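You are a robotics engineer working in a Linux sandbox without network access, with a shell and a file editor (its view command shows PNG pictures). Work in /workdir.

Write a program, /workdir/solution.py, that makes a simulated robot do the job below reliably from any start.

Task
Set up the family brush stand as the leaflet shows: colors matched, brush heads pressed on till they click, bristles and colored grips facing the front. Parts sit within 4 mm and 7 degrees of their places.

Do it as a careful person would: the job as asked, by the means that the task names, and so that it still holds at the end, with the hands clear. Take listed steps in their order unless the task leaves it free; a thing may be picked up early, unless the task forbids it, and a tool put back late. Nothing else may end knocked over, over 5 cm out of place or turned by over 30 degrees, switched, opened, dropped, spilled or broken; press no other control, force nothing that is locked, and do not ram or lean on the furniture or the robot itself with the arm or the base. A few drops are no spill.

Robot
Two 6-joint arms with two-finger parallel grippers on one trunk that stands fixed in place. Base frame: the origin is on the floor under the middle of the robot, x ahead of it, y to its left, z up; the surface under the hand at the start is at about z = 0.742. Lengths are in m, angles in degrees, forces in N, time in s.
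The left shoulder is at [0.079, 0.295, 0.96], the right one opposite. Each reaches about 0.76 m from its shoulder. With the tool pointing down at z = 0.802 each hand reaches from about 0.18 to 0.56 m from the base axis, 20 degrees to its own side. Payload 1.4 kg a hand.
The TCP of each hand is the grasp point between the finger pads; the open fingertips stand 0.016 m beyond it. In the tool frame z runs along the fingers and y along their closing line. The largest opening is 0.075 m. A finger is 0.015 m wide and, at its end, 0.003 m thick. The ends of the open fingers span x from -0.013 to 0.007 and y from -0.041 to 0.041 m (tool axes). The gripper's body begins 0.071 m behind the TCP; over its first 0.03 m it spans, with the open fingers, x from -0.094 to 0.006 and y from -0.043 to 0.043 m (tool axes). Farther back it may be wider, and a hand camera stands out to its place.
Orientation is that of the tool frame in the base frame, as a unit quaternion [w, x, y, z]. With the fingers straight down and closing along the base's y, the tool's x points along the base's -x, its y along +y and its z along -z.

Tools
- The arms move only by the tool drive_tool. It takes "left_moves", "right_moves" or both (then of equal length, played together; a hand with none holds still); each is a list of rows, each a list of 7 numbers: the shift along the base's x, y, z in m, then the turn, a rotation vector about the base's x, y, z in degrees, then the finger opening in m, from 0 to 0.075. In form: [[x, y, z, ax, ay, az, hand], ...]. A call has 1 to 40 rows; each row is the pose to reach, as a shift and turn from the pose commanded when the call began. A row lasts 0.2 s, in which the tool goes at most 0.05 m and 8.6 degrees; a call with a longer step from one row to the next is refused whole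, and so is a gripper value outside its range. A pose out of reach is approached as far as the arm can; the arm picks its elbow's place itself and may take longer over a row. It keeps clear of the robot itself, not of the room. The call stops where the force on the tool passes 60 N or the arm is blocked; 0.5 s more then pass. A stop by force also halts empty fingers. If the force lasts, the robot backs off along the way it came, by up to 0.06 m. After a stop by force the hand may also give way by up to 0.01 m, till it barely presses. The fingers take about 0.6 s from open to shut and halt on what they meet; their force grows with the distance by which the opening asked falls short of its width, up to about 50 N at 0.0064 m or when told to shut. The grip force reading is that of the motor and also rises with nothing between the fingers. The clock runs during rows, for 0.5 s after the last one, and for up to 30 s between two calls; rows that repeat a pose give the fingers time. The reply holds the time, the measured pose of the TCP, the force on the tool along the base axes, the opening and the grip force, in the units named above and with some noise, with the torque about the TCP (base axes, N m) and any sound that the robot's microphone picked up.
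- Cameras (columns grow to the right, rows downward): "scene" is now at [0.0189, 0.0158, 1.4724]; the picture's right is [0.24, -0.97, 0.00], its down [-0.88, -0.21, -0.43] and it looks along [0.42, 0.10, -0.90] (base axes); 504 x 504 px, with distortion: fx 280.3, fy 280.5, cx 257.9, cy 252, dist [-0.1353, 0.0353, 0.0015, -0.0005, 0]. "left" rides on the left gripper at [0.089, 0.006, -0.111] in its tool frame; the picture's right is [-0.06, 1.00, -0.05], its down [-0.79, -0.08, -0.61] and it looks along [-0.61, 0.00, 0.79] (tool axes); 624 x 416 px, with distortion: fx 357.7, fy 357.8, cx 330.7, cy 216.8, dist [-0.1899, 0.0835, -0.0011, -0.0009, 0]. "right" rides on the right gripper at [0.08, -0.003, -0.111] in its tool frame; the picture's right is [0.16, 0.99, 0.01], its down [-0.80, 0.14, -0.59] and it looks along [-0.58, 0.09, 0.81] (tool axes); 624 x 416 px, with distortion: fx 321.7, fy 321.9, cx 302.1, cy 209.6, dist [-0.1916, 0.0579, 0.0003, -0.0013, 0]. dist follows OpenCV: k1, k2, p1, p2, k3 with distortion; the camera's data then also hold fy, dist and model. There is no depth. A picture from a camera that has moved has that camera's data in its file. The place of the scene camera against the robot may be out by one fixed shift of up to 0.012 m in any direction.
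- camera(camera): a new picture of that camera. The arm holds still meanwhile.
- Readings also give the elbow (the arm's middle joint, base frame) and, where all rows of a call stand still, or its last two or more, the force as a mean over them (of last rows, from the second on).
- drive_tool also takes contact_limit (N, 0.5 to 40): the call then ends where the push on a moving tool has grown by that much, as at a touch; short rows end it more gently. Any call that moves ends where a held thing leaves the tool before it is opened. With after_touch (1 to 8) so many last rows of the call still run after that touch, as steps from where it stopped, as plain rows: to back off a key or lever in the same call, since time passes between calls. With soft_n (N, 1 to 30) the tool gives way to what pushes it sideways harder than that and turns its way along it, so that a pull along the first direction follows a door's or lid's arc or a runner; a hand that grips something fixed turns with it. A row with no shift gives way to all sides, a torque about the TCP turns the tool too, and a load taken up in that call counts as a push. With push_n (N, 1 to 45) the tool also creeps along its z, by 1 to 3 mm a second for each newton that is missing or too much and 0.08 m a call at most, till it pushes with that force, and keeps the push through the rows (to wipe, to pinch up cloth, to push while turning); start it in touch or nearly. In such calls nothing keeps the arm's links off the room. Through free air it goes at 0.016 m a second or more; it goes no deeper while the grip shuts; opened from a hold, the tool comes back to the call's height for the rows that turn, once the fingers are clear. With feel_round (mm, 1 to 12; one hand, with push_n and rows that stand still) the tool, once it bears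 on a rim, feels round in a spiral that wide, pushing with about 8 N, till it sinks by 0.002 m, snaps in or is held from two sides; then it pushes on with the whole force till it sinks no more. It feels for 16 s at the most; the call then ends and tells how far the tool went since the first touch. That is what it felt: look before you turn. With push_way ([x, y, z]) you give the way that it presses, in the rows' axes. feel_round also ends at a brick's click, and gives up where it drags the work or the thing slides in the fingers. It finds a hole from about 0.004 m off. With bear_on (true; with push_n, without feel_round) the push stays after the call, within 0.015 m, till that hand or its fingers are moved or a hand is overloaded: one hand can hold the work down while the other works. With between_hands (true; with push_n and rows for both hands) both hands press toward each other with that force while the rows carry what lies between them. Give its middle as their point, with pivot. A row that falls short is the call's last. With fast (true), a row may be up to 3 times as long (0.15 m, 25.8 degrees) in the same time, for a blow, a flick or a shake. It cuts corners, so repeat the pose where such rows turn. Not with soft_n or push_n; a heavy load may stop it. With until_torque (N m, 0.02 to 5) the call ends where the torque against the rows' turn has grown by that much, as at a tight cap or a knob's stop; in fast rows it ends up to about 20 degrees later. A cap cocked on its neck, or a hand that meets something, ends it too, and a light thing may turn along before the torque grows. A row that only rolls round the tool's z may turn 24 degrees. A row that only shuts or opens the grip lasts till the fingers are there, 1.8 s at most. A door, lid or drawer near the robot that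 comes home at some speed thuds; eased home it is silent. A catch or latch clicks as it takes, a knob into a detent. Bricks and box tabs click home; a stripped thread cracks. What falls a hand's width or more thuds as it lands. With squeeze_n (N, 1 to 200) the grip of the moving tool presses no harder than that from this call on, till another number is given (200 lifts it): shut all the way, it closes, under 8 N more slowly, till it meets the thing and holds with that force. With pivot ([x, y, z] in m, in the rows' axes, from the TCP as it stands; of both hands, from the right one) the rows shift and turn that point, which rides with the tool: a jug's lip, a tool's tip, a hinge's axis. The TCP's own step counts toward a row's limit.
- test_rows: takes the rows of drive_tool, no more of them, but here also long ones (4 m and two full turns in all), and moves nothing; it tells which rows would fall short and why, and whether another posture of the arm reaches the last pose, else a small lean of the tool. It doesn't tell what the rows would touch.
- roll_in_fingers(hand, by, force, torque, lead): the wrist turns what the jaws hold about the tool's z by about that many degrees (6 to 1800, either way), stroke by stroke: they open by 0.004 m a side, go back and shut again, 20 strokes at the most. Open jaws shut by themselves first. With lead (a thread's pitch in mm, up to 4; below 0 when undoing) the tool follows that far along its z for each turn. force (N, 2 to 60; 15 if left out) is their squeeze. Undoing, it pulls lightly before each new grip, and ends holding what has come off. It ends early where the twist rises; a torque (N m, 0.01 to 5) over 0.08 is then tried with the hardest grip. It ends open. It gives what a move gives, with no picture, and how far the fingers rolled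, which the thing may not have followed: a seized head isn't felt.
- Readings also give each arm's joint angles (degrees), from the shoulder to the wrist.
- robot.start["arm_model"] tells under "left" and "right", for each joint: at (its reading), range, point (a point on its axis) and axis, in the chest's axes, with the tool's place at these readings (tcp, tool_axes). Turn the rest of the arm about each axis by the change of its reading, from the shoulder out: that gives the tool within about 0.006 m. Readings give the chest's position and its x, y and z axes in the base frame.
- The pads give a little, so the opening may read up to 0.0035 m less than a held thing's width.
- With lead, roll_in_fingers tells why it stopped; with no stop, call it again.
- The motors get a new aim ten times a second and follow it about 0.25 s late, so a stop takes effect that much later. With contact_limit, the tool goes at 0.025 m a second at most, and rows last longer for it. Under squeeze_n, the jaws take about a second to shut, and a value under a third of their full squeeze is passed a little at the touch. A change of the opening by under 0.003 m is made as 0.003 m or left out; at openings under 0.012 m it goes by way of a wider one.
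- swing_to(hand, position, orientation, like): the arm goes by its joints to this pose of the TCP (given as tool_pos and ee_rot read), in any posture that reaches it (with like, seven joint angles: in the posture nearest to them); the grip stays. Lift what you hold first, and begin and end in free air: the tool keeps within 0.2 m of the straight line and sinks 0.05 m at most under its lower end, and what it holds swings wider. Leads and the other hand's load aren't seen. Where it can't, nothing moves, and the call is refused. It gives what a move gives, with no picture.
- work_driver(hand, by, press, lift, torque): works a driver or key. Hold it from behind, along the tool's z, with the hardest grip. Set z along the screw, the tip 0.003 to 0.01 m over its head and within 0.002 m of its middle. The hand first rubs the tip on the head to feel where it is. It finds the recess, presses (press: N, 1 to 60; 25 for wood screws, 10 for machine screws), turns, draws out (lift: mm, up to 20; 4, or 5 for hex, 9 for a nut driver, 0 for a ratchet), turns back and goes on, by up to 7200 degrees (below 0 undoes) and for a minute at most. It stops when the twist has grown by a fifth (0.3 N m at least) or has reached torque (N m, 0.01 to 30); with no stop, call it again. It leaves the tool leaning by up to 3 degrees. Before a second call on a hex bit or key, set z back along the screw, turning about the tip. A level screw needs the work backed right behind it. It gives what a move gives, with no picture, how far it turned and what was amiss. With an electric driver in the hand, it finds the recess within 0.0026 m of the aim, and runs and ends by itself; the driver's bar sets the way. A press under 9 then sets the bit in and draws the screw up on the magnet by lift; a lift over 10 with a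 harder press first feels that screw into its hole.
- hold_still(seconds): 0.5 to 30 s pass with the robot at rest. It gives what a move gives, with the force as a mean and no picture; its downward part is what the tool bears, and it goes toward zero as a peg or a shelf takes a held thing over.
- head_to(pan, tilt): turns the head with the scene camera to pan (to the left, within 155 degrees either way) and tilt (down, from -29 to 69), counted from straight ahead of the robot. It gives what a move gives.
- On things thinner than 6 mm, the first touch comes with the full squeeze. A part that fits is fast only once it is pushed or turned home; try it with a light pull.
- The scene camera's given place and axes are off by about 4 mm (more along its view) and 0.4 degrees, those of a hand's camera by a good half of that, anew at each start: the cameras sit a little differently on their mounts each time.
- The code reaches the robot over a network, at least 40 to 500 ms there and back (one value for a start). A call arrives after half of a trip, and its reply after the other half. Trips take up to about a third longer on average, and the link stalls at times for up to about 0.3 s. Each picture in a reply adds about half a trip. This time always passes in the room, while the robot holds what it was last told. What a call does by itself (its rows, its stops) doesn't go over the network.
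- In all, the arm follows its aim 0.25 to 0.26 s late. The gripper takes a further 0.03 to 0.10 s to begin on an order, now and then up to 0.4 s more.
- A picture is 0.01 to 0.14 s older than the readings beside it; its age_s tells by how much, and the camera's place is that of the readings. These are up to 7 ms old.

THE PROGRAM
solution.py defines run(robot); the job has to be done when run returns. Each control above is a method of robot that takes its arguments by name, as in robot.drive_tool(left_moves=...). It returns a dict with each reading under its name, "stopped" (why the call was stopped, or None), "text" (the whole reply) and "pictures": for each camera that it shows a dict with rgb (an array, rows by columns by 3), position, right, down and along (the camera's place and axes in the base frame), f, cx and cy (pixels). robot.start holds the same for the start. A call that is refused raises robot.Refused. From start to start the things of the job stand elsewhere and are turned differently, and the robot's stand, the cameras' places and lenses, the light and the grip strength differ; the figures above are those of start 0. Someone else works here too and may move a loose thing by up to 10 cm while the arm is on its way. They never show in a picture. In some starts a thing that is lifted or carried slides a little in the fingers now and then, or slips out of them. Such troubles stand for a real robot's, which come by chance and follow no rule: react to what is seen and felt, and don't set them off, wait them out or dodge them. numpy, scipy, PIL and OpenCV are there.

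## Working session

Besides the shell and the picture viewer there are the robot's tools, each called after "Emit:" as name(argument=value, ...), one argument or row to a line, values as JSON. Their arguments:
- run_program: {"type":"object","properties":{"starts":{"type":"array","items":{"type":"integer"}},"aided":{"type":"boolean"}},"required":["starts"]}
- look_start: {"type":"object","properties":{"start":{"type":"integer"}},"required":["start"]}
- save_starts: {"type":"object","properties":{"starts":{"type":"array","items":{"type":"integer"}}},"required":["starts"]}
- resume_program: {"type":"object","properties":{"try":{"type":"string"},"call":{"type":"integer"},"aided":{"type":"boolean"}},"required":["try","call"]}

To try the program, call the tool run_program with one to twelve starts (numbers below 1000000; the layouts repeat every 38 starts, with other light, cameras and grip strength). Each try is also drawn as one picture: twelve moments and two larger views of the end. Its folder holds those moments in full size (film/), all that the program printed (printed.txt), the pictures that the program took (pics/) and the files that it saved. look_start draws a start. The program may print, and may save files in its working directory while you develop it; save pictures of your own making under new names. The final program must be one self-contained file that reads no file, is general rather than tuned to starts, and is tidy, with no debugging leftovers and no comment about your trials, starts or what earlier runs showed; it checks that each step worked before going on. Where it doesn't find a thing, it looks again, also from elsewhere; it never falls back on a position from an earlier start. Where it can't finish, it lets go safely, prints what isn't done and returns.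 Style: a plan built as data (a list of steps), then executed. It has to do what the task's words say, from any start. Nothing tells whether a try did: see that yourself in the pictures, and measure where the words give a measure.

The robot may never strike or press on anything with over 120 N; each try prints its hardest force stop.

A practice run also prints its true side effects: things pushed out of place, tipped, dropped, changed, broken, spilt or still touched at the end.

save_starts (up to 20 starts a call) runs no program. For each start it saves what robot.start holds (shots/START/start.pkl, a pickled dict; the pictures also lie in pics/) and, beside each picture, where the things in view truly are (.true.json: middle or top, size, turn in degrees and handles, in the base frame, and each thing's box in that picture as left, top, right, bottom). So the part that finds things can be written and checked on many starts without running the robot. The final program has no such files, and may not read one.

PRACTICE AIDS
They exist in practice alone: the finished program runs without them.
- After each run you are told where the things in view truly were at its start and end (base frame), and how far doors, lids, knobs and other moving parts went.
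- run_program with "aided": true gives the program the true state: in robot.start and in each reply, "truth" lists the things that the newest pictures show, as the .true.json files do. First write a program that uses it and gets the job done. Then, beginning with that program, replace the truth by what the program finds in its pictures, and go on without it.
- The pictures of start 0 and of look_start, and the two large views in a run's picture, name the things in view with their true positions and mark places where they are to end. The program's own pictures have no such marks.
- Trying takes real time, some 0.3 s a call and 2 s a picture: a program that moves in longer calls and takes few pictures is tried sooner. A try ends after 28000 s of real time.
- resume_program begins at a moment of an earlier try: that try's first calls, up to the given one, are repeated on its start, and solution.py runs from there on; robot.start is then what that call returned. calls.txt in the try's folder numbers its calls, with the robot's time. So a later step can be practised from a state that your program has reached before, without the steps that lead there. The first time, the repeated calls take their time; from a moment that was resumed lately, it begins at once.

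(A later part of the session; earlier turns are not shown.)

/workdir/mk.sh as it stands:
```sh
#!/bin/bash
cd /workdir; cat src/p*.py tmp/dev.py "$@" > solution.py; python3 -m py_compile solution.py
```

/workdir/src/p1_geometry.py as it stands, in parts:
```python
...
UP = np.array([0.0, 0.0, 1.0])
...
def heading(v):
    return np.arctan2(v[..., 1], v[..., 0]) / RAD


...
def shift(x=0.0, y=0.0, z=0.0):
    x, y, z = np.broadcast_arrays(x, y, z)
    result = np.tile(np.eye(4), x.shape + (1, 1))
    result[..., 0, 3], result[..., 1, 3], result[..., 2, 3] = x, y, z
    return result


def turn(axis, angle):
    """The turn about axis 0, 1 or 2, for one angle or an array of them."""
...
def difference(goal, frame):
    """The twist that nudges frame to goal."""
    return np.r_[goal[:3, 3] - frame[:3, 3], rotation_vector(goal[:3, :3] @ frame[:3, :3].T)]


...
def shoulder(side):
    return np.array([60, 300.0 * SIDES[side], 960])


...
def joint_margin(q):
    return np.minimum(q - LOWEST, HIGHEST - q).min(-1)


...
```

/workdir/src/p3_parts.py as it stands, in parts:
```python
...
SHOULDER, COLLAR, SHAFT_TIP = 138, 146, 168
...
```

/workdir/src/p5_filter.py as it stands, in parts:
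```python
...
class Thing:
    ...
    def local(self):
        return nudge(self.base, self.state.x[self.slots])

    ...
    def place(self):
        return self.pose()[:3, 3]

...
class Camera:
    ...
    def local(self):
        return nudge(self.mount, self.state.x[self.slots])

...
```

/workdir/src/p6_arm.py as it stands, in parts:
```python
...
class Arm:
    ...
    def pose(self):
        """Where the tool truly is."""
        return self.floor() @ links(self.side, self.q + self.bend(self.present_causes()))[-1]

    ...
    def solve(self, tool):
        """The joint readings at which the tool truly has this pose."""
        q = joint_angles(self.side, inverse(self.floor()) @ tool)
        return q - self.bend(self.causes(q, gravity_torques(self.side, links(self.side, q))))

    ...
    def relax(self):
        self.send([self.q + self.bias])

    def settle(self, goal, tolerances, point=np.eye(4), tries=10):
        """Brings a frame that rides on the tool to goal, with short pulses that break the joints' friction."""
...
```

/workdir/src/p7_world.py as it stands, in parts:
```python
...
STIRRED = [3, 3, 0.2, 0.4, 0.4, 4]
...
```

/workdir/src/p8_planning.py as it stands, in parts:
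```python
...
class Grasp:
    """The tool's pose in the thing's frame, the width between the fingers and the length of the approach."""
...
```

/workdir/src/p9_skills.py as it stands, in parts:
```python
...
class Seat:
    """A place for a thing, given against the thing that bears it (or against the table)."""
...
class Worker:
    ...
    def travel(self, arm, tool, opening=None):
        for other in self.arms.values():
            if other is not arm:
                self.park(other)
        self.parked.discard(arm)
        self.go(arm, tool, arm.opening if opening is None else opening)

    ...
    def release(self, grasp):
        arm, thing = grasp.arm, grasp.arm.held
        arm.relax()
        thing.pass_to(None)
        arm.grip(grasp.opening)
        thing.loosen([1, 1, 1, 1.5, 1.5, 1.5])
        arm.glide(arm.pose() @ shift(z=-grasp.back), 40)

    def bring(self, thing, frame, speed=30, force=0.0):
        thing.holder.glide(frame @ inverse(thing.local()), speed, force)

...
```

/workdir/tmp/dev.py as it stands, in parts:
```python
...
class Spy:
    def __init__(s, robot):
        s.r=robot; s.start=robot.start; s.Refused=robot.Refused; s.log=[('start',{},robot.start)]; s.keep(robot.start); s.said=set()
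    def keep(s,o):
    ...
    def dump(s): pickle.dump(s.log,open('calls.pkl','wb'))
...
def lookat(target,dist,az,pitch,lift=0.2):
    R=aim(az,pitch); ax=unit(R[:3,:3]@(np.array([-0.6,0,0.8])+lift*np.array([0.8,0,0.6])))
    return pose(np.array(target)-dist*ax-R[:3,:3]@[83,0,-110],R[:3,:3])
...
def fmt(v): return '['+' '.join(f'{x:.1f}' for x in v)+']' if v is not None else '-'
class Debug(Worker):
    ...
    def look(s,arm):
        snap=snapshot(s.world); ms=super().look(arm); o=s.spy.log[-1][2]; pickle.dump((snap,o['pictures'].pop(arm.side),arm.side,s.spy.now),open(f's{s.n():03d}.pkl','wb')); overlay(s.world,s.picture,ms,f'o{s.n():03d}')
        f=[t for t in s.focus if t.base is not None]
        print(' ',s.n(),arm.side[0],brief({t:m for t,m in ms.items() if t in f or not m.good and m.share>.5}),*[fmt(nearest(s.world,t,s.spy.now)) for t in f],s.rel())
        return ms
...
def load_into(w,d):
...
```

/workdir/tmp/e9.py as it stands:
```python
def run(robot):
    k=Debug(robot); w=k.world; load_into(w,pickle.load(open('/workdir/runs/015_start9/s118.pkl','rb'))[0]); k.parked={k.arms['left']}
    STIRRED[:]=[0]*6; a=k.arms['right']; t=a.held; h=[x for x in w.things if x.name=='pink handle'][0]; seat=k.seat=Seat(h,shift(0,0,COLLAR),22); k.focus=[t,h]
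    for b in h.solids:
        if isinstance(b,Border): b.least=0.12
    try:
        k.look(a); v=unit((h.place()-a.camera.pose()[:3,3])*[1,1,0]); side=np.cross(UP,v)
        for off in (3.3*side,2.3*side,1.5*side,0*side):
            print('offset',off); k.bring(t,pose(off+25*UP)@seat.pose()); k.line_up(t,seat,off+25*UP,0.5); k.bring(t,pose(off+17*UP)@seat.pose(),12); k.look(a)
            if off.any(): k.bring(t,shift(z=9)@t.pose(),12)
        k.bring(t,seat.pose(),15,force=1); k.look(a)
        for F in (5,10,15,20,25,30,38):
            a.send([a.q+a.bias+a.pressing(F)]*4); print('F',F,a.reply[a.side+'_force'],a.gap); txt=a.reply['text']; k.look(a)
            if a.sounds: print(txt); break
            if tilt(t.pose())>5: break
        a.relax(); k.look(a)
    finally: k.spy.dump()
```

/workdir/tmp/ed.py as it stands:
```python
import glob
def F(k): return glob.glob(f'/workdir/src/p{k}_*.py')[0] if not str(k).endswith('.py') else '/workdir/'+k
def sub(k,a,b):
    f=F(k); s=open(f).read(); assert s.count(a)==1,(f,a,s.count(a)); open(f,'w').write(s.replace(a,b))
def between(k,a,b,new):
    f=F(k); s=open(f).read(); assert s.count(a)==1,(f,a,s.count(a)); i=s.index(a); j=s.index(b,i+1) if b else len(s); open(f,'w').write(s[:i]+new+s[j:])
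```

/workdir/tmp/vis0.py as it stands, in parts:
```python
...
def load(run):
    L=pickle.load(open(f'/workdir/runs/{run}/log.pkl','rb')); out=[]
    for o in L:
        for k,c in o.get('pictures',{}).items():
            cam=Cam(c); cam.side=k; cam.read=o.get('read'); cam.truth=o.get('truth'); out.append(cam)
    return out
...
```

```bash
cd /workdir && cat tmp/e7.py tmp/lib.py tmp/replay.py tmp/det.py tmp/feas.py tmp/truth.py; ls runs; cat runs/015_start9/out.txt | tail -50
```

```text
def run(robot):
    k=Debug(robot); w=k.world; w.surveying=False
    try:
        for a in k.arms.values(): a.follow([a.solve(pose([310,330*SIDES[a.side],1010])@aim(0,25))],200); k.park(a)
        k.spy.head_to(pan=3,tilt=58); p=w.shoot(w.overview); from_truth(w,k.spy.now); w.study(p); st=w.located()[0]; w.find(p,w.add('leaflet'),np.array([680.,80]),230)
        for s,a in w.arms.items():
            c=st.place(); tr=[t for t in w.things if t.kind=='tray' and (t.pose()[1,3]>50)==(s=='left')][0].place()
            for tgt,d,daz,pitch in ((c,380,20,25),(tr,380,0,10),(tr,370,35,20),(tr,370,-35,20)):
                for more in (0,10,20):
                    T=lookat(tgt,d,heading(tgt-shoulder(s))+daz,pitch+more); T[2,3]=max(T[2,3],w.table()+215)
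                    if joint_margin(a.solve(T))>3: k.travel(a,T); k.look(a); break
        order=sorted(COLOURS,key=lambda c:-carry(st.pose(),[SOCKETS[c],0,0])[0]); by=lambda kind,c=None:[t for t in w.things if t.kind==kind and t.colour==c][0]
        jobs=[(by('floss'),Seat(st,shift(SLOT,0,DECK),11)),(by('saucer'),Seat(st,shift(CIRCLE,0,DECK),2)),(by('cup'),Seat(by('saucer'),shift(0,0,3),11))]+[(by('handle',c),Seat(st,shift(SOCKETS[c],0,DECK),18)) for c in order]+[(by('ring',c),Seat(by('handle',c),shift(0,0,SHOULDER),30)) for c in order]
        for t,seat in jobs:
            cost,g,end=min((pair(t,Grasps(w,a,t,t.pose(),30),Grasps(w,a,t,seat.pose(),seat.depth+14)) for a in w.arms.values()),key=lambda x:x[0])
            k.grasp(t,g); k.look(g.arm); k.bring(t,shift(z=30)@t.pose()); k.look(g.arm); k.set_down(t,seat.turned(end)); k.release(g); k.look(g.arm)
    finally: k.spy.dump()
import glob
for f in sorted(glob.glob('/workdir/src/p*.py'))+['/workdir/tmp/dev.py']: exec(compile(open(f).read(),f,'exec'))
exec(open('/workdir/tmp/lib.py').read())
class Fake:
    def __init__(s,L): s.start=L[0][2]
def replay(f,init=True):
    L=pickle.load(open(f,'rb')); w=World(Fake(L)); T={}
    for _,_,o in L:
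        for t in o.get('truth',[]):
            if 'size' in t: T.setdefault((t['name'],)+(tuple(np.round(np.array(t['centre'][:2])*100)) if t['name']=='brush head' else ()),t)
    w.truth=list(T.values())
    if init: from_truth(w,w.truth)
    for n,(name,kw,o) in enumerate(L):
        if name=='drive_tool':
            a=w.arms['left' if 'left_moves' in kw else 'right']; q=a.q; a.listen(o)
            if norm(a.q-q)>2: a.command=a.q+DRAG*np.sign(a.q-q)
        if name=='camera':
            c=kw['camera']; cam=w.overview if c=='scene' else w.arms[c].camera
            yield n,w,w.develop(cam,o['pictures'][c])
START=pickle.load(open('/workdir/shots/0/start.pkl','rb'))
def restore(f):
    d,data,side,truth=pickle.load(open(f,'rb')); w=World(Fake([(0,0,START)])); w.truth=truth
    load_into(w,d)
    return w,w.develop(w.arms[side].camera if side in w.arms else w.overview,data)
if __name__=='__main__':
    for f in sys.argv[1:]:
        for n,w,p in replay(f'/workdir/runs/{f}/calls.pkl'):
            ms=w.study(p); overlay(w,p,ms,f'/workdir/runs/{f}/r{n:03d}')
            if len(sys.argv)==2: print(n,p.camera.name,f'F{p.fm.quality:.2f},{p.fm.surprise:.0f}' if hasattr(p,'fm') else '',brief(ms))
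        for t in w.things: print(t.name,difference(t.pose(),true_pose(t.true)),end='; ')
        print([w.state.x[a.camera.slots] for a in w.arms.values()])
from replay import *
for f in sys.argv[1:]:
    for n,w,p in replay(f+'/calls.pkl',False):
        if not w.things:
            G=dict(scene=[w.add('leaflet'),w.add('stand'),w.add('tray'),w.add('tray')],left=[w.add('cup'),w.add('floss')]+[w.add('handle',c) for c in COLOURS],right=[w.add('ring',c) for c in COLOURS]+[w.add('saucer')]+[w.add('head') for c in COLOURS])
        t0=time.time(); ms=w.study(p); s=''
        for t in G[p.camera.name]:
            if t.base is None:
                c=dict(leaflet=[680,80],stand=[490,80],tray=[420,80])[t.kind] if not p.camera.arm else max(G['scene'][2:],key=lambda x:x.place()[1]*SIDES[p.camera.name]).place()
                m=w.find(p,t,np.array(c,float),230 if t.kind!='tray' else 480); s+=f' {t.name}:'+(f'{m.merit:.2f}' if m else '-')
                oth=[x.merit for x in w.tried if x.share>.55 and (not m or norm(x.view[:3,3]-m.view[:3,3])>12 or t.kind=='stand' and norm(difference(x.view,m.view)[3:])>20)]; s+=f'/{max(oth+[0]):.2f}'
                if m: ms[t]=m
        overlay(w,p,ms,f'{f}/r{n:03d}')
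        if s: print(n,p.camera.name,f'{time.time()-t0:.1f}s',s)
    print(f,*[f"{t.name.replace(' ','')}{t.seen}{nearest(w,t,w.truth).round(0).astype(int) if nearest(w,t,w.truth) is not None else None}" for t in w.things])
from replay import *
from truth import truth
def goal_of(w,t,k):
    S=w.located()[0].pose()
    if t.kind in('floss','saucer','cup'): return S@shift(SLOT if t.kind=='floss' else CIRCLE,0,DECK+3*(t.kind=='cup'))
    return S@shift(SOCKETS[k],0,DECK+dict(handle=0,ring=SHOULDER,head=COLLAR)[t.kind])
def P(g): return round(np.arccos(-g.tool[2,2])/RAD)
for i in map(int,sys.argv[1:]):
    st=pickle.load(open(f'../shots/{i}/start.pkl','rb')); w=World(Fake([(0,0,st)])); from_truth(w,truth(i)); w.surveying=False
    for a in w.arms.values(): w.state.x[a.footing]=0
    S=w.located()[0].pose(); order=sorted(COLOURS,key=lambda c:-carry(S,[SOCKETS[c],0,0])[0]); heads=[t for t in w.things if t.kind=='head']; s=f'{i}:'; t0=time.time()
    for kind,c in [('floss',None),('saucer',None),('cup',None)]+[(k,c) for k in('handle','ring','head') for c in order]:
        ts=[t for t in w.things if t.kind==kind and (t.colour==c)] if kind!='head' else heads[-1:]
        if not ts: s+=' ?'; continue
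        t=ts[0]; G=goal_of(w,t,c); heads=[h for h in heads if h is not t]
        H={k:Grasps(w,a,t,t.pose(),25) for k,a in w.arms.items()}; T={k:Grasps(w,a,t,G,HOLDS[kind].depth+6) for k,a in w.arms.items()}
        cost,g,end=min((pair(t,H[k],T[k]) for k in H),key=lambda x:x[0]); tag=''
        if cost>14:
            M=pose([330,0,w.table()]); M[1,3]=np.mean([x.place()[1] for x in w.things if x.kind=='tray']+[50])
            class W2: table=w.table; unknown_height=w.unknown_height; located=lambda:[]
            c2=min((pair(t,Grasps(W2,a,t,M,25),T[k]) for k,a in w.arms.items()),key=lambda x:x[0])
            if c2[0]+6<cost: cost,g,end=c2; tag='*'
        if g is None: s+=f' {kind[:2]}:NONE'
        else:
            s+=f' {kind[:2]}{tag}{g.arm.side[0].upper()}{P(g)}/{cost:.0f}'
            if tilt(end)>1: s+=f'^{tilt(end):.0f}'
            if kind in('handle','head') and abs(yaw(end))>1: s+=f'({yaw(end):.0f}:{abs(stroke(H[g.arm.side],179)[0]):.0f},{abs(stroke(T[g.arm.side],179)[0]):.0f})'
        t.put(G,np.zeros(6))
    print(s,f'{time.time()-t0:.0f}s',flush=True)
import json,pickle
def truth(i):
    T={}
    for c in ['scene','left','right']:
        for t in json.load(open(f'/workdir/shots/{i}/pics/000_{c}.true.json'))['things']:
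            T[(t['name'],tuple(t.get('centre',t.get('top',[0]))))]=t
    return [T[k] for k in sorted(T)]
if __name__=='__main__':
  for i in range(38):
    L=truth(i)
    s=f'{i}: '
    for t in L:
        if 'size' not in t: s+=f' ??{t}'; continue
        n=t['name'].replace('toothbrush ','').replace('brush ','').replace('family ','').replace('rinsing ','').replace('drip ','').replace('gray ','').replace('yellow ','')
        s+=f"{n}({t['centre'][0]:.2f},{t['centre'][1]:.2f},{t['yaw']:.0f}"+(f",tilt{t['tilt']}" if t['tilt'] else '')+') '
    print(s)
002_start1
004_start0
005_start0
006_start0
006_start11
006_start5
006_start9
007_start0
008_start0
008_start5
009_start0
010_start0
011_start5
012_start1
013_start2
013_start3
013_start4
013_start7
014_start7
015_start7
015_start9
016_start9
  39 l stand(309,0.79,1.44,2) pinkhandle(194,0.78,0.99,1) [-1.1 -0.1 0.4 1.3] [-0.1 0.5 0.8 0.2] est[0.7 3.3 18.6 0.4 -0.0 0.1] true[1.6 3.5 19.0 -1.0] tilt 1,0
  48 l stand(301,0.84,1.47,13) pinkhandle(194,0.78,0.94,3) [-0.5 -0.2 1.0 0.9] [-0.1 0.6 0.7 0.2] est[1.3 2.1 19.2 0.0 -0.1 -0.2] true[1.6 2.5 19.0 -1.0] tilt 1,0
  57 l stand(301,0.81,1.47,1) pinkhandle(194,0.77,0.94,3) [0.6 0.1 1.1 1.1] [-0.1 0.6 0.6 0.2] est[2.4 2.4 21.4 0.1 -0.6 -0.0] true[1.6 2.5 21.0 -1.0] tilt 1,0
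  60 l stand(318,0.80,1.45,2) pinkhandle(166,0.76,0.85,4) [-0.9 -0.5 1.0 1.0] [-0.1 0.6 0.7 0.2] est[-0.1 -1.3 10.3 -0.2 -0.2 -0.1] true[0.6 -0.5 10.0 -1.0] tilt 1,0
  62 l stand(359,0.78,1.41,2) pinkhandle(153,0.74,0.85,3) [-0.8 -1.4 0.5 1.1] [-0.2 0.7 0.7 0.2] est[-0.9 -1.2 -0.2 0.0 0.1 -0.1] true[-0.4 0.5 0.0 -1.0] tilt 1,0
  66 l stand(333,0.84,1.46,1) pinkhandle(181,0.75,0.89,1) [-0.7 -1.4 0.4 1.0] [-0.2 0.7 0.6 0.2] est[-0.8 -1.2 -0.3 -0.7 0.2 -0.2] true[-0.4 0.5 0.0 -1.0] tilt 0,0
grasp pink ring right pitch 30 z 16 q [-5.5 31.4 121.7 -0.9 91.9 1.3]
  69 r pinkring(91,0.93,1.54,1) [0.1 -1.0 0.3 0.0] 
  71 r pinkring(103,0.95,1.54,0) [0.0 -1.0 0.3 0.0] 
  73 r pinkring(111,0.70,1.23,1) [0.0 -1.0 0.2 0.0] 
  gap 17.8 in hand [0.8 0.5 1.7 -0.1 -0.0 -0.1]
  80 r pinkring(76,0.76,1.08,0) [0.1 -1.5 0.2 0.0] 
  82 r pinkring(76,0.82,1.28,0) [0.3 -1.7 -0.2 0.0] 
set_down pink ring
  84 r pinkhandle(193,0.64,1.14,8) pinkring(75,0.91,1.30,0) [-0.3 -0.4 0.9 0.0] [-0.2 -0.0 0.2 -1.4] est[-1.7 -0.0 40.7 -0.2 -0.2 2.5] true[-1.0 1.0 40.0 1.0] tilt 1,0
  86 r pinkhandle(192,0.62,1.11,3) pinkring(75,0.84,1.26,1) [-0.5 -0.3 0.7 0.0] [-0.0 0.5 0.1 -1.2] est[0.1 1.0 34.6 0.2 -0.0 0.2] true[1.0 2.0 34.0 -1.0] tilt 1,0
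  94 r pinkhandle(192,0.70,1.19,1) pinkring(76,0.87,1.25,0) [-0.8 -0.5 0.6 0.0] [0.1 0.7 0.1 -1.3] est[-0.3 0.8 34.5 0.1 0.1 0.4] true[1.0 2.0 34.0 -1.0] tilt 1,0
  97 r pinkhandle(194,0.69,1.17,0) pinkring(75,0.81,1.29,0) [-0.7 -0.4 1.1 0.0] [0.2 0.8 0.0 -1.5] est[-0.1 0.8 32.1 -0.2 0.2 0.8] true[1.0 2.0 31.0 -1.0] tilt 1,0
  99 r pinkhandle(210,0.65,1.13,1) pinkring(75,0.80,1.30,0) [-0.2 -0.3 0.0 0.0] [0.3 0.9 0.0 -1.4] est[0.3 0.9 23.0 -0.0 0.3 -0.3] true[1.0 2.0 23.0 -2.0] tilt 1,0
  101 r pinkhandle(232,0.75,1.21,7) pinkring(68,0.81,1.38,0) [-0.5 -0.1 0.1 0.0] [-0.6 0.0 -0.1 -2.3] est[-0.2 -0.0 0.2 0.1 -0.1 0.1] true[0.0 0.0 0.0 -3.0] tilt 1,1
  105 r pinkhandle(203,0.69,1.19,1) pinkring(85,0.89,1.53,2) [0.0 0.4 0.0 0.0] [0.4 1.0 -0.1 -2.4] est[-0.6 -0.6 0.1 1.5 -0.4 0.2] true[0.0 0.0 0.0 -3.0] tilt 0,0
grasp head right pitch 30 z 21 q [22.2 39.6 101.5 16.3 107.5 31.8]
  107 r head(126,0.80,1.13,3) [0.2 -0.6 -0.0 0.6] 
  109 r head(151,0.75,1.01,6) [0.0 -0.6 -0.1 0.5] 
  111 r head(196,0.77,0.69,2) [-0.0 -0.6 -0.1 0.6] 
  gap 13.2 in hand [0.2 1.2 0.8 0.2 -0.1 -0.0]
  114 r head(77,0.82,0.67,2) [0.2 -1.3 -0.2 -1.1] 
  116 r head(63,0.89,0.90,0) [0.2 -0.9 0.2 -0.8] 
set_down head
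  118 r pinkhandle(131,0.63,1.27,7) head(71,0.83,0.75,0) [-0.3 -0.7 -0.2 -0.6] [3.5 5.1 0.1 -2.4] est[1.2 -7.1 34.8 -0.2 1.0 -0.2] true[3.3 -0.5 35.0 -2.0] tilt 1,0
  120 r pinkhandle(128,0.54,1.28,0) head(72,0.81,0.74,0) [-0.0 -0.2 -0.3 -0.2] [3.5 5.2 0.0 -2.3] est[2.4 -1.8 26.7 0.2 -0.0 0.1] true[4.3 4.5 27.0 -2.0] tilt 1,0
  129 r pinkhandle(126,0.64,1.27,1) head(71,0.85,0.80,1) [-0.3 0.6 0.3 0.8] [3.6 5.4 -0.0 -2.2] est[-0.9 0.9 25.3 1.0 1.2 0.0] true[1.3 6.5 25.0 -3.0] tilt 1,0
  131 r pinkhandle(127,0.58,1.27,1) head(72,0.79,0.73,0) [-0.3 -0.3 0.2 0.9] [3.7 5.3 -0.1 -3.0] est[-0.0 -0.0 25.3 0.8 1.0 0.9] true[2.3 6.5 25.0 -3.0] tilt 1,0
  133 r pinkhandle(131,0.58,1.32,3) head(72,0.83,0.69,0) [0.1 -0.0 0.5 0.8] [3.6 6.7 -0.1 -6.3] est[1.3 -0.3 22.5 1.2 -1.3 3.1] true[4.3 7.5 22.0 -4.0] tilt 1,1
  135 r pinkhandle!(101,0.19,0.22,1) pinkring!(114,0.12,0.05,0) head(72,0.81,0.62,0) [1.7 2.6 0.4 1.7] [-1.4 -0.2 0.9 -6.3] est[13.0 15.3 22.5 4.6 -3.7 -0.1] true[9.4 13.4 23.0 -8.0] tilt 5,9
leftover 0.0
F 5 [-0.4, 1.5, 5.5] 13.2
  137 r pinkhandle(121,0.50,0.98,27) pinkring!(114,0.12,0.07,0) head(72,0.83,0.59,1) [1.9 2.4 0.6 1.8] [6.5 12.4 0.9 -6.2] est[3.8 1.8 22.7 5.0 -4.2 0.0] true[9.4 13.4 23.0 -8.0] tilt 5,9
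F 10 [0.0, 0.1, 7.0] 13.2
  139 r pinkhandle(128,0.53,1.22,2) pinkring!(116,0.14,0.08,0) head(72,0.85,0.61,2) [1.9 2.2 0.1 1.8] [5.8 12.1 0.9 -9.3] est[3.2 2.0 22.2 4.7 -4.8 3.1] true[9.4 13.4 23.0 -8.0] tilt 5,9
F 15 [1.1, 1.2, 12.7] 13.2
  141 r pinkhandle!(121,0.40,0.95,7) pinkring!(116,0.16,0.17,15) head(72,0.82,0.55,2) [2.2 1.1 -0.0 1.9] [4.8 11.2 1.0 -9.3] est[4.5 2.7 21.0 4.8 -5.1 3.2] true[9.4 14.4 22.0 -8.0] tilt 6,10
F 20 [1.0, 2.3, 17.7] 13.2
  143 r pinkhandle(121,0.45,0.87,6) pinkring!(123,0.10,0.05,0) head(69,0.83,0.55,1) [1.2 1.7 -0.9 1.9] [3.0 9.2 1.0 -9.6] est[6.0 5.6 19.2 5.1 -5.6 3.5] true[10.4 14.4 21.0 -8.0] tilt 7,11
F 25 [0.9, 0.8, 23.0] 13.2
  145 r cup!(92,0.40,0.51,18) pinkhandle!(139,0.35,0.53,3) floss!(41,0.29,0.47,5) pinkring!(125,0.18,0.09,6) head(66,0.83,0.53,1) [1.0 0.4 -7.0 2.0] [3.0 8.2 2.0 -9.6] est[6.7 6.2 13.0 4.6 -5.4 3.6] true[11.4 15.4 22.0 -8.0] tilt 7,12
F 30 [0.6, 1.8, 27.3] 13.2
  147 r cup!(96,0.39,0.54,33) pinkhandle!(138,0.37,0.49,6) floss!(37,0.14,0.38,2) pinkring!(128,0.18,0.11,5) head!(66,0.79,0.53,3) [0.5 0.0 -9.2 2.0] [2.1 8.2 2.0 -8.6] est[7.2 7.9 10.8 4.6 -5.6 3.7] true[11.4 17.4 22.0 -7.0] tilt 7,13
   ## 149 heard: thud, thud
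  151 r pinkhandle!(96,0.16,0.03,2) head!(110,0.34,0.63,25) [-13.4 -108.1 198.7 178.8] [13.1 21.3 0.1 -9.6] est[12.5 12.8 23.6 6.8 -6.9 3.4] true[41.6 143.5 -175.0 175.0] tilt 106,0
```

```bash
cd /workdir && python3 - <<'E'
import sys; sys.path.insert(0,'tmp')
from ed import *
sub('tmp/dev.py',"s.r=robot; s.start=robot.start; s.Refused","""s.r=robot; s.start=dict(robot.start)
        if len(s.start.get('pictures',{}))<3: s.start['pictures']=pickle.load(open('/workdir/shots/0/start.pkl','rb'))['pictures']
        s.Refused""")
E
./mk.sh tmp/e9.py
```

```text
(no output)
```

Emit:
resume_program(
  try="015_start9",
  call=118,
  aided=true,
)

```text
start 9: the program ran to its end; ended at 313 s after 71 calls; force stops 0; side effects: tb pink ring is still touched; tb head is still touched; picture: runs/017_start9/film.png
truly, at the start (base frame, m): family brush stand middle [0.478, 0.051, 0.77], turned -9.0 degrees; pink toothbrush handle middle [0.505, 0.259, 0.837], turned 162.0 degrees; pink ring middle [0.457, -0.344, 0.753], turned 143.0 degrees; blue toothbrush handle middle [0.505, 0.319, 0.837], turned 41.0 degrees; blue ring middle [0.431, -0.169, 0.757], turned 94.0 degrees; green toothbrush handle middle [0.505, 0.379, 0.837], turned -46.0 degrees; green ring middle [0.364, -0.26, 0.757], turned -159.0 degrees; floss box middle [0.418, 0.39, 0.776], turned -110.0 degrees; gray drip saucer middle [0.339, -0.213, 0.761], turned -173.0 degrees; yellow rinsing cup middle [0.415, 0.27, 0.793], turned 70.0 degrees; brush head middle [0.483, -0.155, 0.794], turned -96.0 degrees; brush head middle [0.477, -0.215, 0.794], turned -96.0 degrees; brush head middle [0.471, -0.276, 0.794], turned -45.0 degrees; handle tray middle [0.44, 0.319, 0.757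], turned -90.0 degrees; brush head tray middle [0.414, -0.208, 0.761], turned -96.0 degrees
truly, at the end (base frame, m): family brush stand middle [0.478, 0.051, 0.77], turned -9.0 degrees; pink toothbrush handle middle [0.368, 0.068, 0.857], turned -8.0 degrees; pink ring middle [0.368, 0.068, 0.915], turned -159.0 degrees; blue toothbrush handle middle [0.505, 0.319, 0.837], turned 41.0 degrees; blue ring middle [0.431, -0.169, 0.757], turned 94.0 degrees; green toothbrush handle middle [0.505, 0.379, 0.837], turned -46.0 degrees; green ring middle [0.364, -0.26, 0.757], turned -159.0 degrees; floss box middle [0.418, 0.39, 0.776], turned -110.0 degrees; gray drip saucer middle [0.339, -0.213, 0.761], turned -173.0 degrees; yellow rinsing cup middle [0.415, 0.27, 0.793], turned 70.0 degrees; brush head middle [0.368, 0.066, 0.956], turned -11.0 degrees; brush head middle [0.477, -0.214, 0.794], turned -96.0 degrees; handle tray middle [0.44, 0.319, 0.757], turned -90.0 degrees; brush head tray middle [0.413, -0.208, 0.761], turned -96.0 degrees; toothbrush leaflet middle [0.784, 0.054, 0.882], turned -91.0 degrees
```

```bash
cd /workdir && cat runs/017_start9/out.txt
```

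```text
  1 r pinkhandle(193,0.64,1.19,1) head(70,0.84,0.81,0) [-0.3 -0.5 -0.4 -0.7] [0.6 0.7 0.1 -2.3] est[2.3 -1.7 34.5 -0.4 0.3 -0.3] true[3.3 -0.5 35.0 -2.0] tilt 1,0
offset [-3.2  0.8  0. ]
  3 r pinkhandle(211,0.63,1.23,1) head(71,0.72,0.73,0) [-0.8 0.1 0.1 -0.2] [0.5 0.7 0.1 -2.4] est[-0.2 -1.0 21.9 -0.2 0.2 0.1] true[1.3 -0.5 22.0 -2.0] tilt 1,0
  7 r pinkhandle(202,0.67,1.18,2) head(71,0.82,0.76,1) [-1.2 0.3 0.3 0.3] [0.5 0.6 0.1 -2.4] est[-4.5 2.2 26.2 1.2 1.5 -0.3] true[-2.7 2.5 26.0 -3.0] tilt 2,0
  10 r pinkhandle(203,0.58,1.19,0) head(71,0.83,0.80,0) [-0.8 0.3 0.2 0.0] [0.5 0.6 0.1 -2.4] est[-3.1 1.2 26.1 0.8 1.0 0.4] true[-1.7 1.5 26.0 -2.0] tilt 1,0
  12 r pinkhandle(215,0.69,1.25,1) head(71,0.85,0.73,2) [-0.5 0.4 -0.4 0.4] [0.4 0.6 0.1 -2.4] est[0.3 -0.7 18.5 0.1 0.1 -0.2] true[1.3 -0.5 19.0 -3.0] tilt 0,0
offset [-2.23  0.55  0.  ]
  15 r pinkhandle(208,0.64,1.18,0) head(72,0.82,0.72,0) [0.1 -0.4 -0.2 0.6] [0.4 0.6 0.1 -2.4] est[-0.2 -1.5 24.7 -0.0 0.2 0.1] true[0.3 -0.5 25.0 -3.0] tilt 1,0
  21 r pinkhandle(202,0.65,1.20,0) head(71,0.85,0.79,1) [-1.1 1.0 0.4 1.1] [0.4 0.6 0.1 -2.4] est[-3.3 1.8 25.3 1.0 1.4 -0.5] true[-1.7 1.5 25.0 -4.0] tilt 2,0
  26 r pinkhandle(206,0.69,1.23,0) head(71,0.83,0.76,0) [-0.8 0.9 0.1 1.2] [0.4 0.6 0.1 -2.5] est[-2.0 0.8 25.0 0.6 1.0 -0.4] true[-0.7 0.5 25.0 -4.0] tilt 1,0
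  28 r pinkhandle(214,0.63,1.22,4) head(72,0.83,0.73,0) [-0.7 0.1 0.3 1.1] [-0.6 0.6 0.0 -2.5] est[0.1 -1.0 15.3 0.0 -0.0 -0.4] true[0.3 -0.5 15.0 -4.0] tilt 0,0
offset [-1.46  0.36  0.  ]
  31 r pinkhandle(202,0.62,1.23,2) head(71,0.82,0.74,0) [-0.5 0.4 -0.5 1.2] [0.4 0.6 -0.0 -2.5] est[1.4 -0.7 27.5 0.3 -0.2 -0.3] true[2.3 -0.5 28.0 -4.0] tilt 0,0
  35 r pinkhandle(202,0.61,1.19,1) head(71,0.80,0.77,0) [-0.6 0.4 -0.4 1.2] [0.4 0.5 -0.0 -2.5] est[-1.8 1.3 24.6 0.6 0.9 0.6] true[-0.7 1.5 25.0 -3.0] tilt 1,0
  37 r pinkhandle(204,0.57,1.21,1) head(71,0.82,0.71,0) [-1.3 0.8 -0.6 1.4] [0.4 0.5 -0.0 -2.5] est[-1.4 0.7 24.5 0.5 0.9 -0.1] true[0.3 0.5 25.0 -4.0] tilt 1,0
  39 r pinkhandle(217,0.58,1.21,0) head(71,0.83,0.71,0) [-0.5 0.4 -0.3 1.3] [-0.6 0.5 -0.0 -2.5] est[0.3 -0.7 16.7 0.1 0.4 -0.2] true[0.3 -0.5 17.0 -4.0] tilt 1,0
offset [-0.  0.  0.]
  42 r pinkhandle(210,0.65,1.18,1) head(71,0.85,0.68,0) [-0.7 -0.1 -0.3 1.1] [0.4 0.5 -0.0 -2.5] est[1.1 -2.2 23.7 -0.4 0.2 -0.4] true[2.3 -1.5 24.0 -4.0] tilt 1,0
  48 r pinkhandle(194,0.61,1.21,2) head(72,0.82,0.76,2) [-0.9 -0.2 -0.5 0.8] [0.4 0.5 -0.0 -2.5] est[-1.1 0.7 24.5 0.6 0.9 0.3] true[0.3 1.5 25.0 -3.0] tilt 1,0
  51 r pinkhandle(204,0.68,1.19,1) head(71,0.85,0.75,0) [-0.4 0.0 -0.5 0.7] [0.4 0.5 -0.0 -2.5] est[0.4 -0.1 24.5 0.2 0.2 1.2] true[1.3 0.5 25.0 -2.0] tilt 1,0
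  53 r pinkhandle(206,0.59,1.16,4) head(70,0.81,0.72,0) [-0.8 0.7 0.1 1.3] [-0.6 0.5 -0.0 -2.5] est[1.0 -0.4 16.2 0.1 0.1 -0.2] true[1.3 -0.5 16.0 -4.0] tilt 1,0
  55 r pinkhandle!(188,0.21,0.17,2) pinkring!(106,0.15,0.09,1) head(65,0.82,0.81,0) [0.7 2.0 0.9 1.3] [-5.6 -4.5 1.0 -2.5] est[11.4 10.9 13.9 3.2 -2.5 -0.1] true[5.3 4.5 14.0 -4.0] tilt 4,6
F 5 [0.1, -0.5, 4.5] 13.2
  57 r pinkhandle!(190,0.17,0.18,1) pinkring!(105,0.11,0.10,0) head(67,0.81,0.81,2) [1.2 2.0 0.7 1.3] [-5.6 -4.5 0.9 -2.5] est[11.9 10.9 13.8 3.2 -2.5 -0.2] true[5.3 4.5 14.0 -4.0] tilt 4,6
F 10 [0.5, 0.6, 7.4] 13.2
  59 r pinkhandle!(191,0.19,0.17,4) pinkring!(105,0.17,0.14,0) head(65,0.83,0.76,3) [1.2 1.9 0.1 1.5] [-5.6 -4.5 1.0 -2.5] est[10.9 10.7 13.1 3.0 -2.5 -0.0] true[4.3 4.5 14.0 -4.0] tilt 3,6
F 15 [-0.2, 0.1, 13.8] 13.2
  61 r pinkhandle!(210,0.31,0.57,13) pinkring!(102,0.22,0.05,4) head(69,0.78,0.70,2) [0.0 0.9 -0.3 1.4] [-2.6 -1.5 -0.0 -2.5] est[5.7 4.8 5.7 1.5 -1.2 -0.1] true[3.3 2.5 6.0 -4.0] tilt 2,3
F 20 [-1.0, 0.0, 18.4] 13.2
  63 r pinkhandle!(211,0.40,1.07,17) pinkring!(89,0.28,0.38,7) head(70,0.83,0.75,0) [-1.2 -0.7 -2.3 1.4] [-2.6 -1.5 -0.0 -2.5] est[4.5 3.2 3.7 1.0 -1.0 -0.1] true[3.3 2.5 6.0 -4.0] tilt 2,3
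F 25 [-0.7, -0.7, 22.1] 13.2
  65 r stand!(369,0.18,0.32,5) pinkhandle!(225,0.39,1.08,4) pinkring!(81,0.21,0.23,8) head(62,0.81,0.65,1) [-2.1 -1.8 -4.8 1.4] [-2.6 -1.5 -0.0 -2.5] est[2.7 1.1 0.2 0.3 -0.6 -0.1] true[2.3 1.5 5.0 -4.0] tilt 1,3
   ## 66 heard: snap
F 30 [-0.4, 1.1, 24.7] 13.2
  67 r stand!(439,0.20,0.33,12) pinkhandle!(233,0.36,0.87,8) head!(64,0.50,0.47,16) [-0.5 -4.2 -11.2 0.1] [0.4 1.4 0.0 -2.5] est[-0.8 -6.3 -11.2 -1.7 1.0 -0.4] true[0.3 -0.5 0.0 -3.0] tilt 1,0
F 38 [-0.7, 0.0, 33.5] 13.2
  69 r stand!(461,0.13,0.18,4) pinkhandle!(224,0.32,0.87,12) head!(68,0.31,0.20,0) [-0.5 -5.0 -14.2 -0.9] [0.4 1.4 0.0 -3.5] est[-0.8 -7.1 -14.2 -2.2 1.2 -0.4] true[0.3 -0.5 0.0 -3.0] tilt 1,0
  71 r stand!(410,0.38,0.69,26) pinkhandle!(231,0.55,1.02,37) pinkring!(66,0.26,0.85,26) head!(50,0.40,0.21,3) [1.3 2.2 -2.2 -0.8] [-0.6 1.5 0.1 -3.5] est[2.0 0.1 -2.2 0.2 0.3 -0.3] true[0.3 -0.5 0.0 -3.0] tilt 0,0
```

View /workdir/runs/017_start9/film.png

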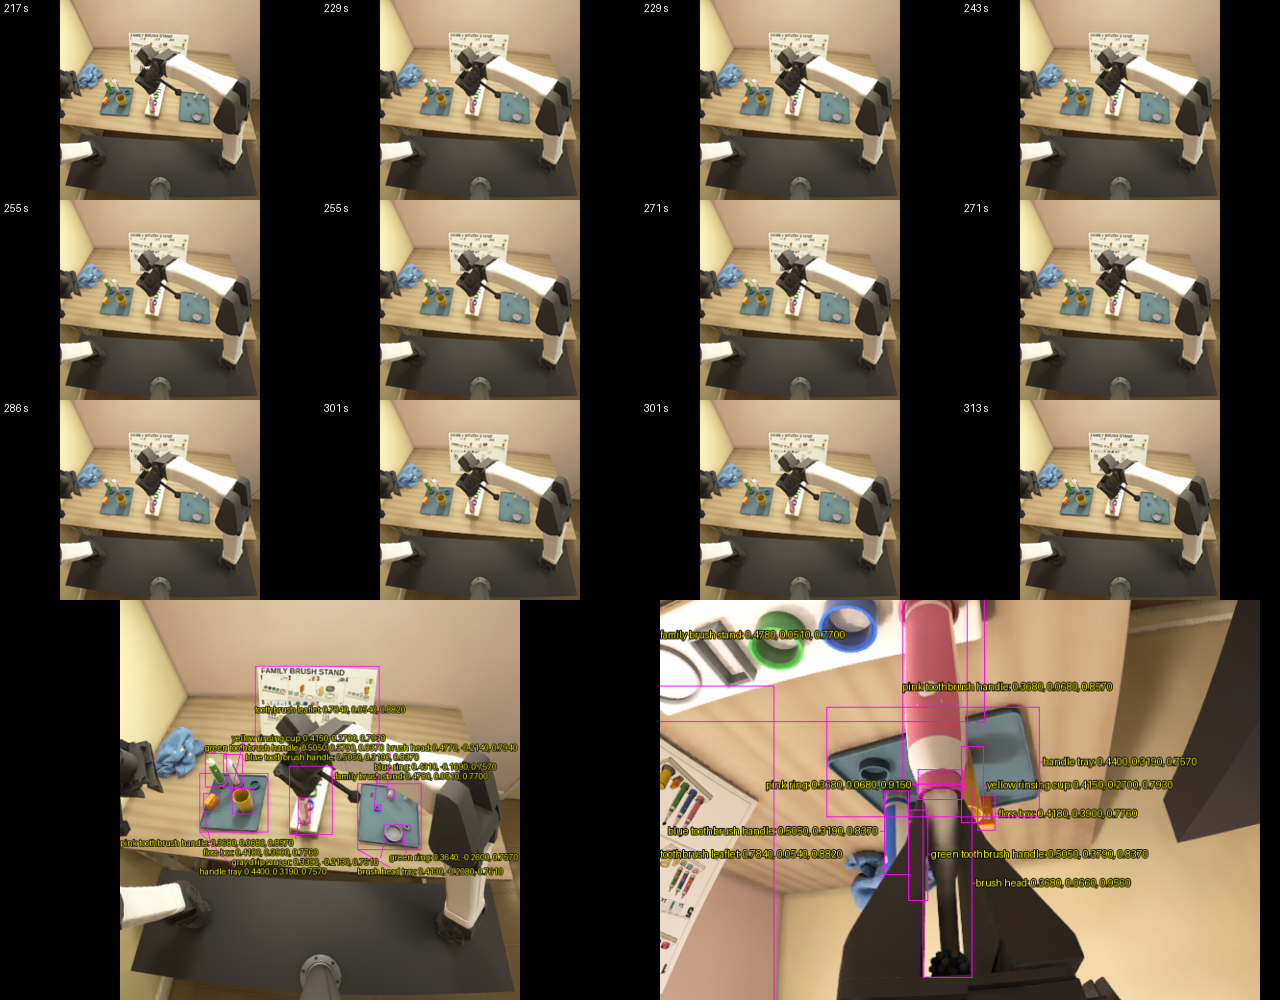

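```bash
cd /workdir && ls runs/017_start9 | head -30; sed -n '115,122p;168,175p' runs/017_start9/calls.txt | cut -c1-150; cat > tmp/e10.py <<'E'
def run(robot):
    k=Debug(robot); w=k.world; load_into(w,pickle.load(open('/workdir/runs/017_start9/s053.pkl','rb'))[0]); k.parked={k.arms['left']}
    STIRRED[:]=[0]*6; a=k.arms['right']; t=a.held; h=[x for x in w.things if x.name=='pink handle'][0]; seat=k.seat=Seat(h,shift(0,0,COLLAR),22); k.focus=[t,h]
    for b in h.solids:
        if isinstance(b,Border): b.least=0.12
    try:
        k.look(a)
        for z in (14,12,10,8,6,4):
            print('z',z); k.bring(t,shift(z=z)@seat.pose(),8); k.look(a); print(a.reply[a.side+'_force'])
            if difference(t.pose(),seat.pose())[2]>z+3.5: break
        a.relax(); z=difference(t.pose(),seat.pose())[2]
        for an in (20,45):
            print('turn',an); k.bring(t,shift(z=z)@seat.pose()@turn(2,an),30); k.look(a)
        g=Grasp(a,None,14,60); k.release(g); k.look(a); k.spy.hold_still(seconds=2); k.look(a)
        for daz,pitch,d in ((0,10,130),(-30,40,130),(20,60,130)):
            tgt=t.place()+50*UP; T=lookat(tgt,d+40,heading(tgt-shoulder('right'))+daz,pitch,0.3)
            if joint_margin(a.solve(T))>0: k.travel(a,T,70); k.look(a)
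    finally: k.spy.dump()
E
./mk.sh tmp/e10.py
```

```text
calls.pkl
calls.txt
film
film.png
o001.jpg
o003.jpg
o007.jpg
o010.jpg
o012.jpg
o015.jpg
o021.jpg
o026.jpg
o028.jpg
o031.jpg
o035.jpg
o037.jpg
o039.jpg
o042.jpg
o048.jpg
o051.jpg
o053.jpg
o055.jpg
o057.jpg
o059.jpg
o061.jpg
o063.jpg
o065.jpg
o067.jpg
o069.jpg
o071.jpg
115 211.1 s drive_tool
116 211.5 s camera
117 217.1 s drive_tool
118 217.4 s camera
119 218.0 s camera
120 220.2 s drive_tool
121 220.7 s camera
122 222.7 s drive_tool
168 287.1 s drive_tool
169 287.4 s camera
170 290.0 s drive_tool
171 290.3 s camera
172 293.3 s drive_tool
173 293.7 s camera
174 295.8 s drive_tool
175 296.1 s camera
```

Emit:
resume_program(
  try="017_start9",
  call=171,
  aided=true,
)

```text
start 9: the program crashed; ended at 317 s after 14 calls; force stops 0; side effects: none; picture: runs/018_start9/film.png
truly, at the start (base frame, m): family brush stand middle [0.478, 0.051, 0.77], turned -9.0 degrees; pink toothbrush handle middle [0.505, 0.259, 0.837], turned 162.0 degrees; pink ring middle [0.457, -0.344, 0.753], turned 143.0 degrees; blue toothbrush handle middle [0.505, 0.319, 0.837], turned 41.0 degrees; blue ring middle [0.431, -0.169, 0.757], turned 94.0 degrees; green toothbrush handle middle [0.505, 0.379, 0.837], turned -46.0 degrees; green ring middle [0.364, -0.26, 0.757], turned -159.0 degrees; floss box middle [0.418, 0.39, 0.776], turned -110.0 degrees; gray drip saucer middle [0.339, -0.213, 0.761], turned -173.0 degrees; yellow rinsing cup middle [0.415, 0.27, 0.793], turned 70.0 degrees; brush head middle [0.483, -0.155, 0.794], turned -96.0 degrees; brush head middle [0.477, -0.215, 0.794], turned -96.0 degrees; brush head middle [0.471, -0.276, 0.794], turned -45.0 degrees; handle tray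 middle [0.44, 0.319, 0.757], turned -90.0 degrees; brush head tray middle [0.414, -0.208, 0.761], turned -96.0 degrees
truly, at the end (base frame, m): family brush stand middle [0.478, 0.051, 0.77], turned -9.0 degrees; pink toothbrush handle middle [0.368, 0.069, 0.857], turned -9.0 degrees; pink ring middle [0.367, 0.069, 0.915], turned -161.0 degrees; blue toothbrush handle middle [0.505, 0.319, 0.837], turned 41.0 degrees; blue ring middle [0.431, -0.169, 0.757], turned 94.0 degrees; green toothbrush handle middle [0.505, 0.379, 0.837], turned -46.0 degrees; floss box middle [0.418, 0.39, 0.776], turned -110.0 degrees; gray drip saucer middle [0.339, -0.213, 0.761], turned -173.0 degrees; yellow rinsing cup middle [0.415, 0.27, 0.793], turned 70.0 degrees; brush head middle [0.378, 0.055, 0.967], turned 38.0 degrees; brush head middle [0.477, -0.214, 0.794], turned -96.0 degrees; handle tray middle [0.44, 0.319, 0.757], turned -90.0 degrees; brush head tray middle [0.413, -0.208, 0.761], turned -96.0 degrees; toothbrush leaflet middle [0.784, 0.054, 0.882], turned -91.0 degrees
Traceback (most recent call last):
  File "solution.py", line 1564, in run
    g=Grasp(a,None,14,60); k.release(g); k.look(a); k.spy.hold_still(seconds=2); k.look(a)
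                           ~~~~~~~~~^^^
  File "solution.py", line 1438, in release
    arm.glide(arm.pose() @ shift(z=-grasp.back), 40)
    ~~~~~~~~~^^^^^^^^^^^^^^^^^^^^^^^^^^^^^^^^^^^^^^^
  File "solution.py", line 904, in glide
    self.follow(self.line(tool), speed, self.pressing(force))
                ~~~~~~~~~^^^^^^
  File "solution.py", line 899, in line
    raise Trouble('out of reach')
<run_path>.Trouble: out of reach
```

```bash
cd /workdir && cat runs/018_start9/out.txt
```

```text
  1 r pinkhandle(206,0.62,1.18,3) head(71,0.82,0.74,0) [-0.8 -0.2 0.2 1.3] [-0.6 0.4 -0.0 -2.5] est[1.0 -0.3 16.2 0.1 0.2 -0.2] true[1.3 0.5 16.0 -4.0] tilt 1,0
z 14
  3 r pinkhandle(198,0.61,1.16,9) pinkring!(100,0.77,1.44,34) head(71,0.85,0.73,0) [-0.5 0.3 -0.4 1.2] [-1.5 -0.6 -0.1 -2.5] est[2.1 1.3 14.7 0.4 -0.2 -0.2] true[1.3 0.5 15.0 -4.0] tilt 0,1
[2.0, 1.2, 1.9]
z 12
  5 r pinkhandle!(200,0.33,0.95,8) pinkring!(100,0.22,0.61,1) head(72,0.82,0.72,2) [0.3 -0.1 -0.5 1.2] [-1.5 -0.6 -0.1 -2.5] est[3.0 0.8 14.6 0.6 -0.2 -0.2] true[1.3 0.5 15.0 -4.0] tilt 0,1
[1.7, 2.4, 4.1]
z 10
  7 r pinkhandle!(188,0.30,0.60,11) pinkring!(102,0.14,0.08,0) head(68,0.82,0.75,0) [-0.5 0.6 -0.4 1.3] [-2.5 -1.6 -0.0 -2.5] est[5.1 4.5 14.6 1.3 -0.9 -0.2] true[3.3 2.5 15.0 -4.0] tilt 1,3
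[1.5, 2.6, 2.8]
turn 20
  10 r pinkhandle(213,0.67,1.39,2) head(70,0.84,0.89,0) [-0.2 0.5 0.6 1.4] [-0.5 0.5 0.0 -2.6] est[0.0 -0.5 17.6 0.3 0.0 20.0] true[-0.2 -0.5 17.0 16.0] tilt 0,0
turn 45
  12 r pinkhandle(162,0.60,1.14,1) head(71,0.82,0.93,0) [0.0 -0.2 -0.4 0.5] [0.4 0.5 0.1 -2.5] est[-0.3 0.6 16.5 0.2 -0.2 45.0] true[0.2 1.3 17.0 42.0] tilt 0,0
```

```bash
cd /workdir && cat > tmp/e10.py <<'E'
def run(robot):
    k=Debug(robot); w=k.world; load_into(w,pickle.load(open('/workdir/runs/017_start9/s053.pkl','rb'))[0]); k.parked={k.arms['left']}
    STIRRED[:]=[0]*6; a=k.arms['right']; t=a.held; h=[x for x in w.things if x.name=='pink handle'][0]; seat=k.seat=Seat(h,shift(0,0,COLLAR),22); k.focus=[t,h]
    for b in h.solids:
        if isinstance(b,Border): b.least=0.12
    try:
        k.look(a); S=seat.pose()
        for off in ((-1,0),(-2,0),(-3,0),(0,0),(1,0),(-1,1),(-1,2),(-1,-1),(-1,-2)):
            G=shift(*off,18)@S
            if difference(t.pose(),S)[2]<14: k.bring(t,shift(z=18-difference(t.pose(),S)[2])@t.pose(),12)
            n=k.n(); ok=a.settle(G,[.3,.3,1,3,3,4],t.local(),12); s=f'off {off} {ok} {k.n()-n} '+fmt(difference(t.pose(),S))
            for z in (16,14,12,10):
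                n=k.n(); ok=a.settle(shift(*off,z)@S,[.4,.4,.8,3,3,4],t.local(),4); s+=f' | {z} {k.n()-n} '+fmt(difference(t.pose(),S)[:3])
                if difference(t.pose(),S)[2]>z+2: break
            print(s); x,P=w.state.x.copy(),w.state.P.copy(); k.look(a); w.state.x,w.state.P=x,P
    finally: k.spy.dump()
E
./mk.sh tmp/e10.py
```

```text
(no output)
```

Emit:
resume_program(
  try="017_start9",
  call=171,
  aided=true,
)

```text
start 9: the program ran to its end; ended at 624 s after 223 calls; force stops 0; side effects: tb head is still touched; picture: runs/019_start9/film.png
truly, at the start (base frame, m): family brush stand middle [0.478, 0.051, 0.77], turned -9.0 degrees; pink toothbrush handle middle [0.505, 0.259, 0.837], turned 162.0 degrees; pink ring middle [0.457, -0.344, 0.753], turned 143.0 degrees; blue toothbrush handle middle [0.505, 0.319, 0.837], turned 41.0 degrees; blue ring middle [0.431, -0.169, 0.757], turned 94.0 degrees; green toothbrush handle middle [0.505, 0.379, 0.837], turned -46.0 degrees; green ring middle [0.364, -0.26, 0.757], turned -159.0 degrees; floss box middle [0.418, 0.39, 0.776], turned -110.0 degrees; gray drip saucer middle [0.339, -0.213, 0.761], turned -173.0 degrees; yellow rinsing cup middle [0.415, 0.27, 0.793], turned 70.0 degrees; brush head middle [0.483, -0.155, 0.794], turned -96.0 degrees; brush head middle [0.477, -0.215, 0.794], turned -96.0 degrees; brush head middle [0.471, -0.276, 0.794], turned -45.0 degrees; handle tray middle [0.44, 0.319, 0.757], turned -90.0 degrees; brush head tray middle [0.414, -0.208, 0.761], turned -96.0 degrees
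truly, at the end (base frame, m): family brush stand middle [0.478, 0.051, 0.77], turned -9.0 degrees; pink toothbrush handle middle [0.368, 0.07, 0.857], turned -9.0 degrees; pink ring middle [0.368, 0.071, 0.915], turned -161.0 degrees; blue toothbrush handle middle [0.505, 0.319, 0.837], turned 41.0 degrees; blue ring middle [0.431, -0.169, 0.757], turned 94.0 degrees; green toothbrush handle middle [0.505, 0.379, 0.837], turned -46.0 degrees; green ring middle [0.364, -0.26, 0.757], turned -159.0 degrees; floss box middle [0.418, 0.39, 0.776], turned -110.0 degrees; gray drip saucer middle [0.339, -0.213, 0.761], turned -173.0 degrees; yellow rinsing cup middle [0.415, 0.27, 0.793], turned 70.0 degrees; brush head middle [0.368, 0.069, 0.97], turned -9.0 degrees; brush head middle [0.477, -0.214, 0.794], turned -96.0 degrees; brush head middle [0.471, -0.275, 0.794], turned -45.0 degrees; handle tray middle [0.44, 0.319, 0.757], turned -90.0 degrees; brush head tray middle [0.413, -0.208, 0.761], turned -96.0 degrees; toothbrush leaflet middle [0.784, 0.054, 0.882], turned -91.0 degrees
```

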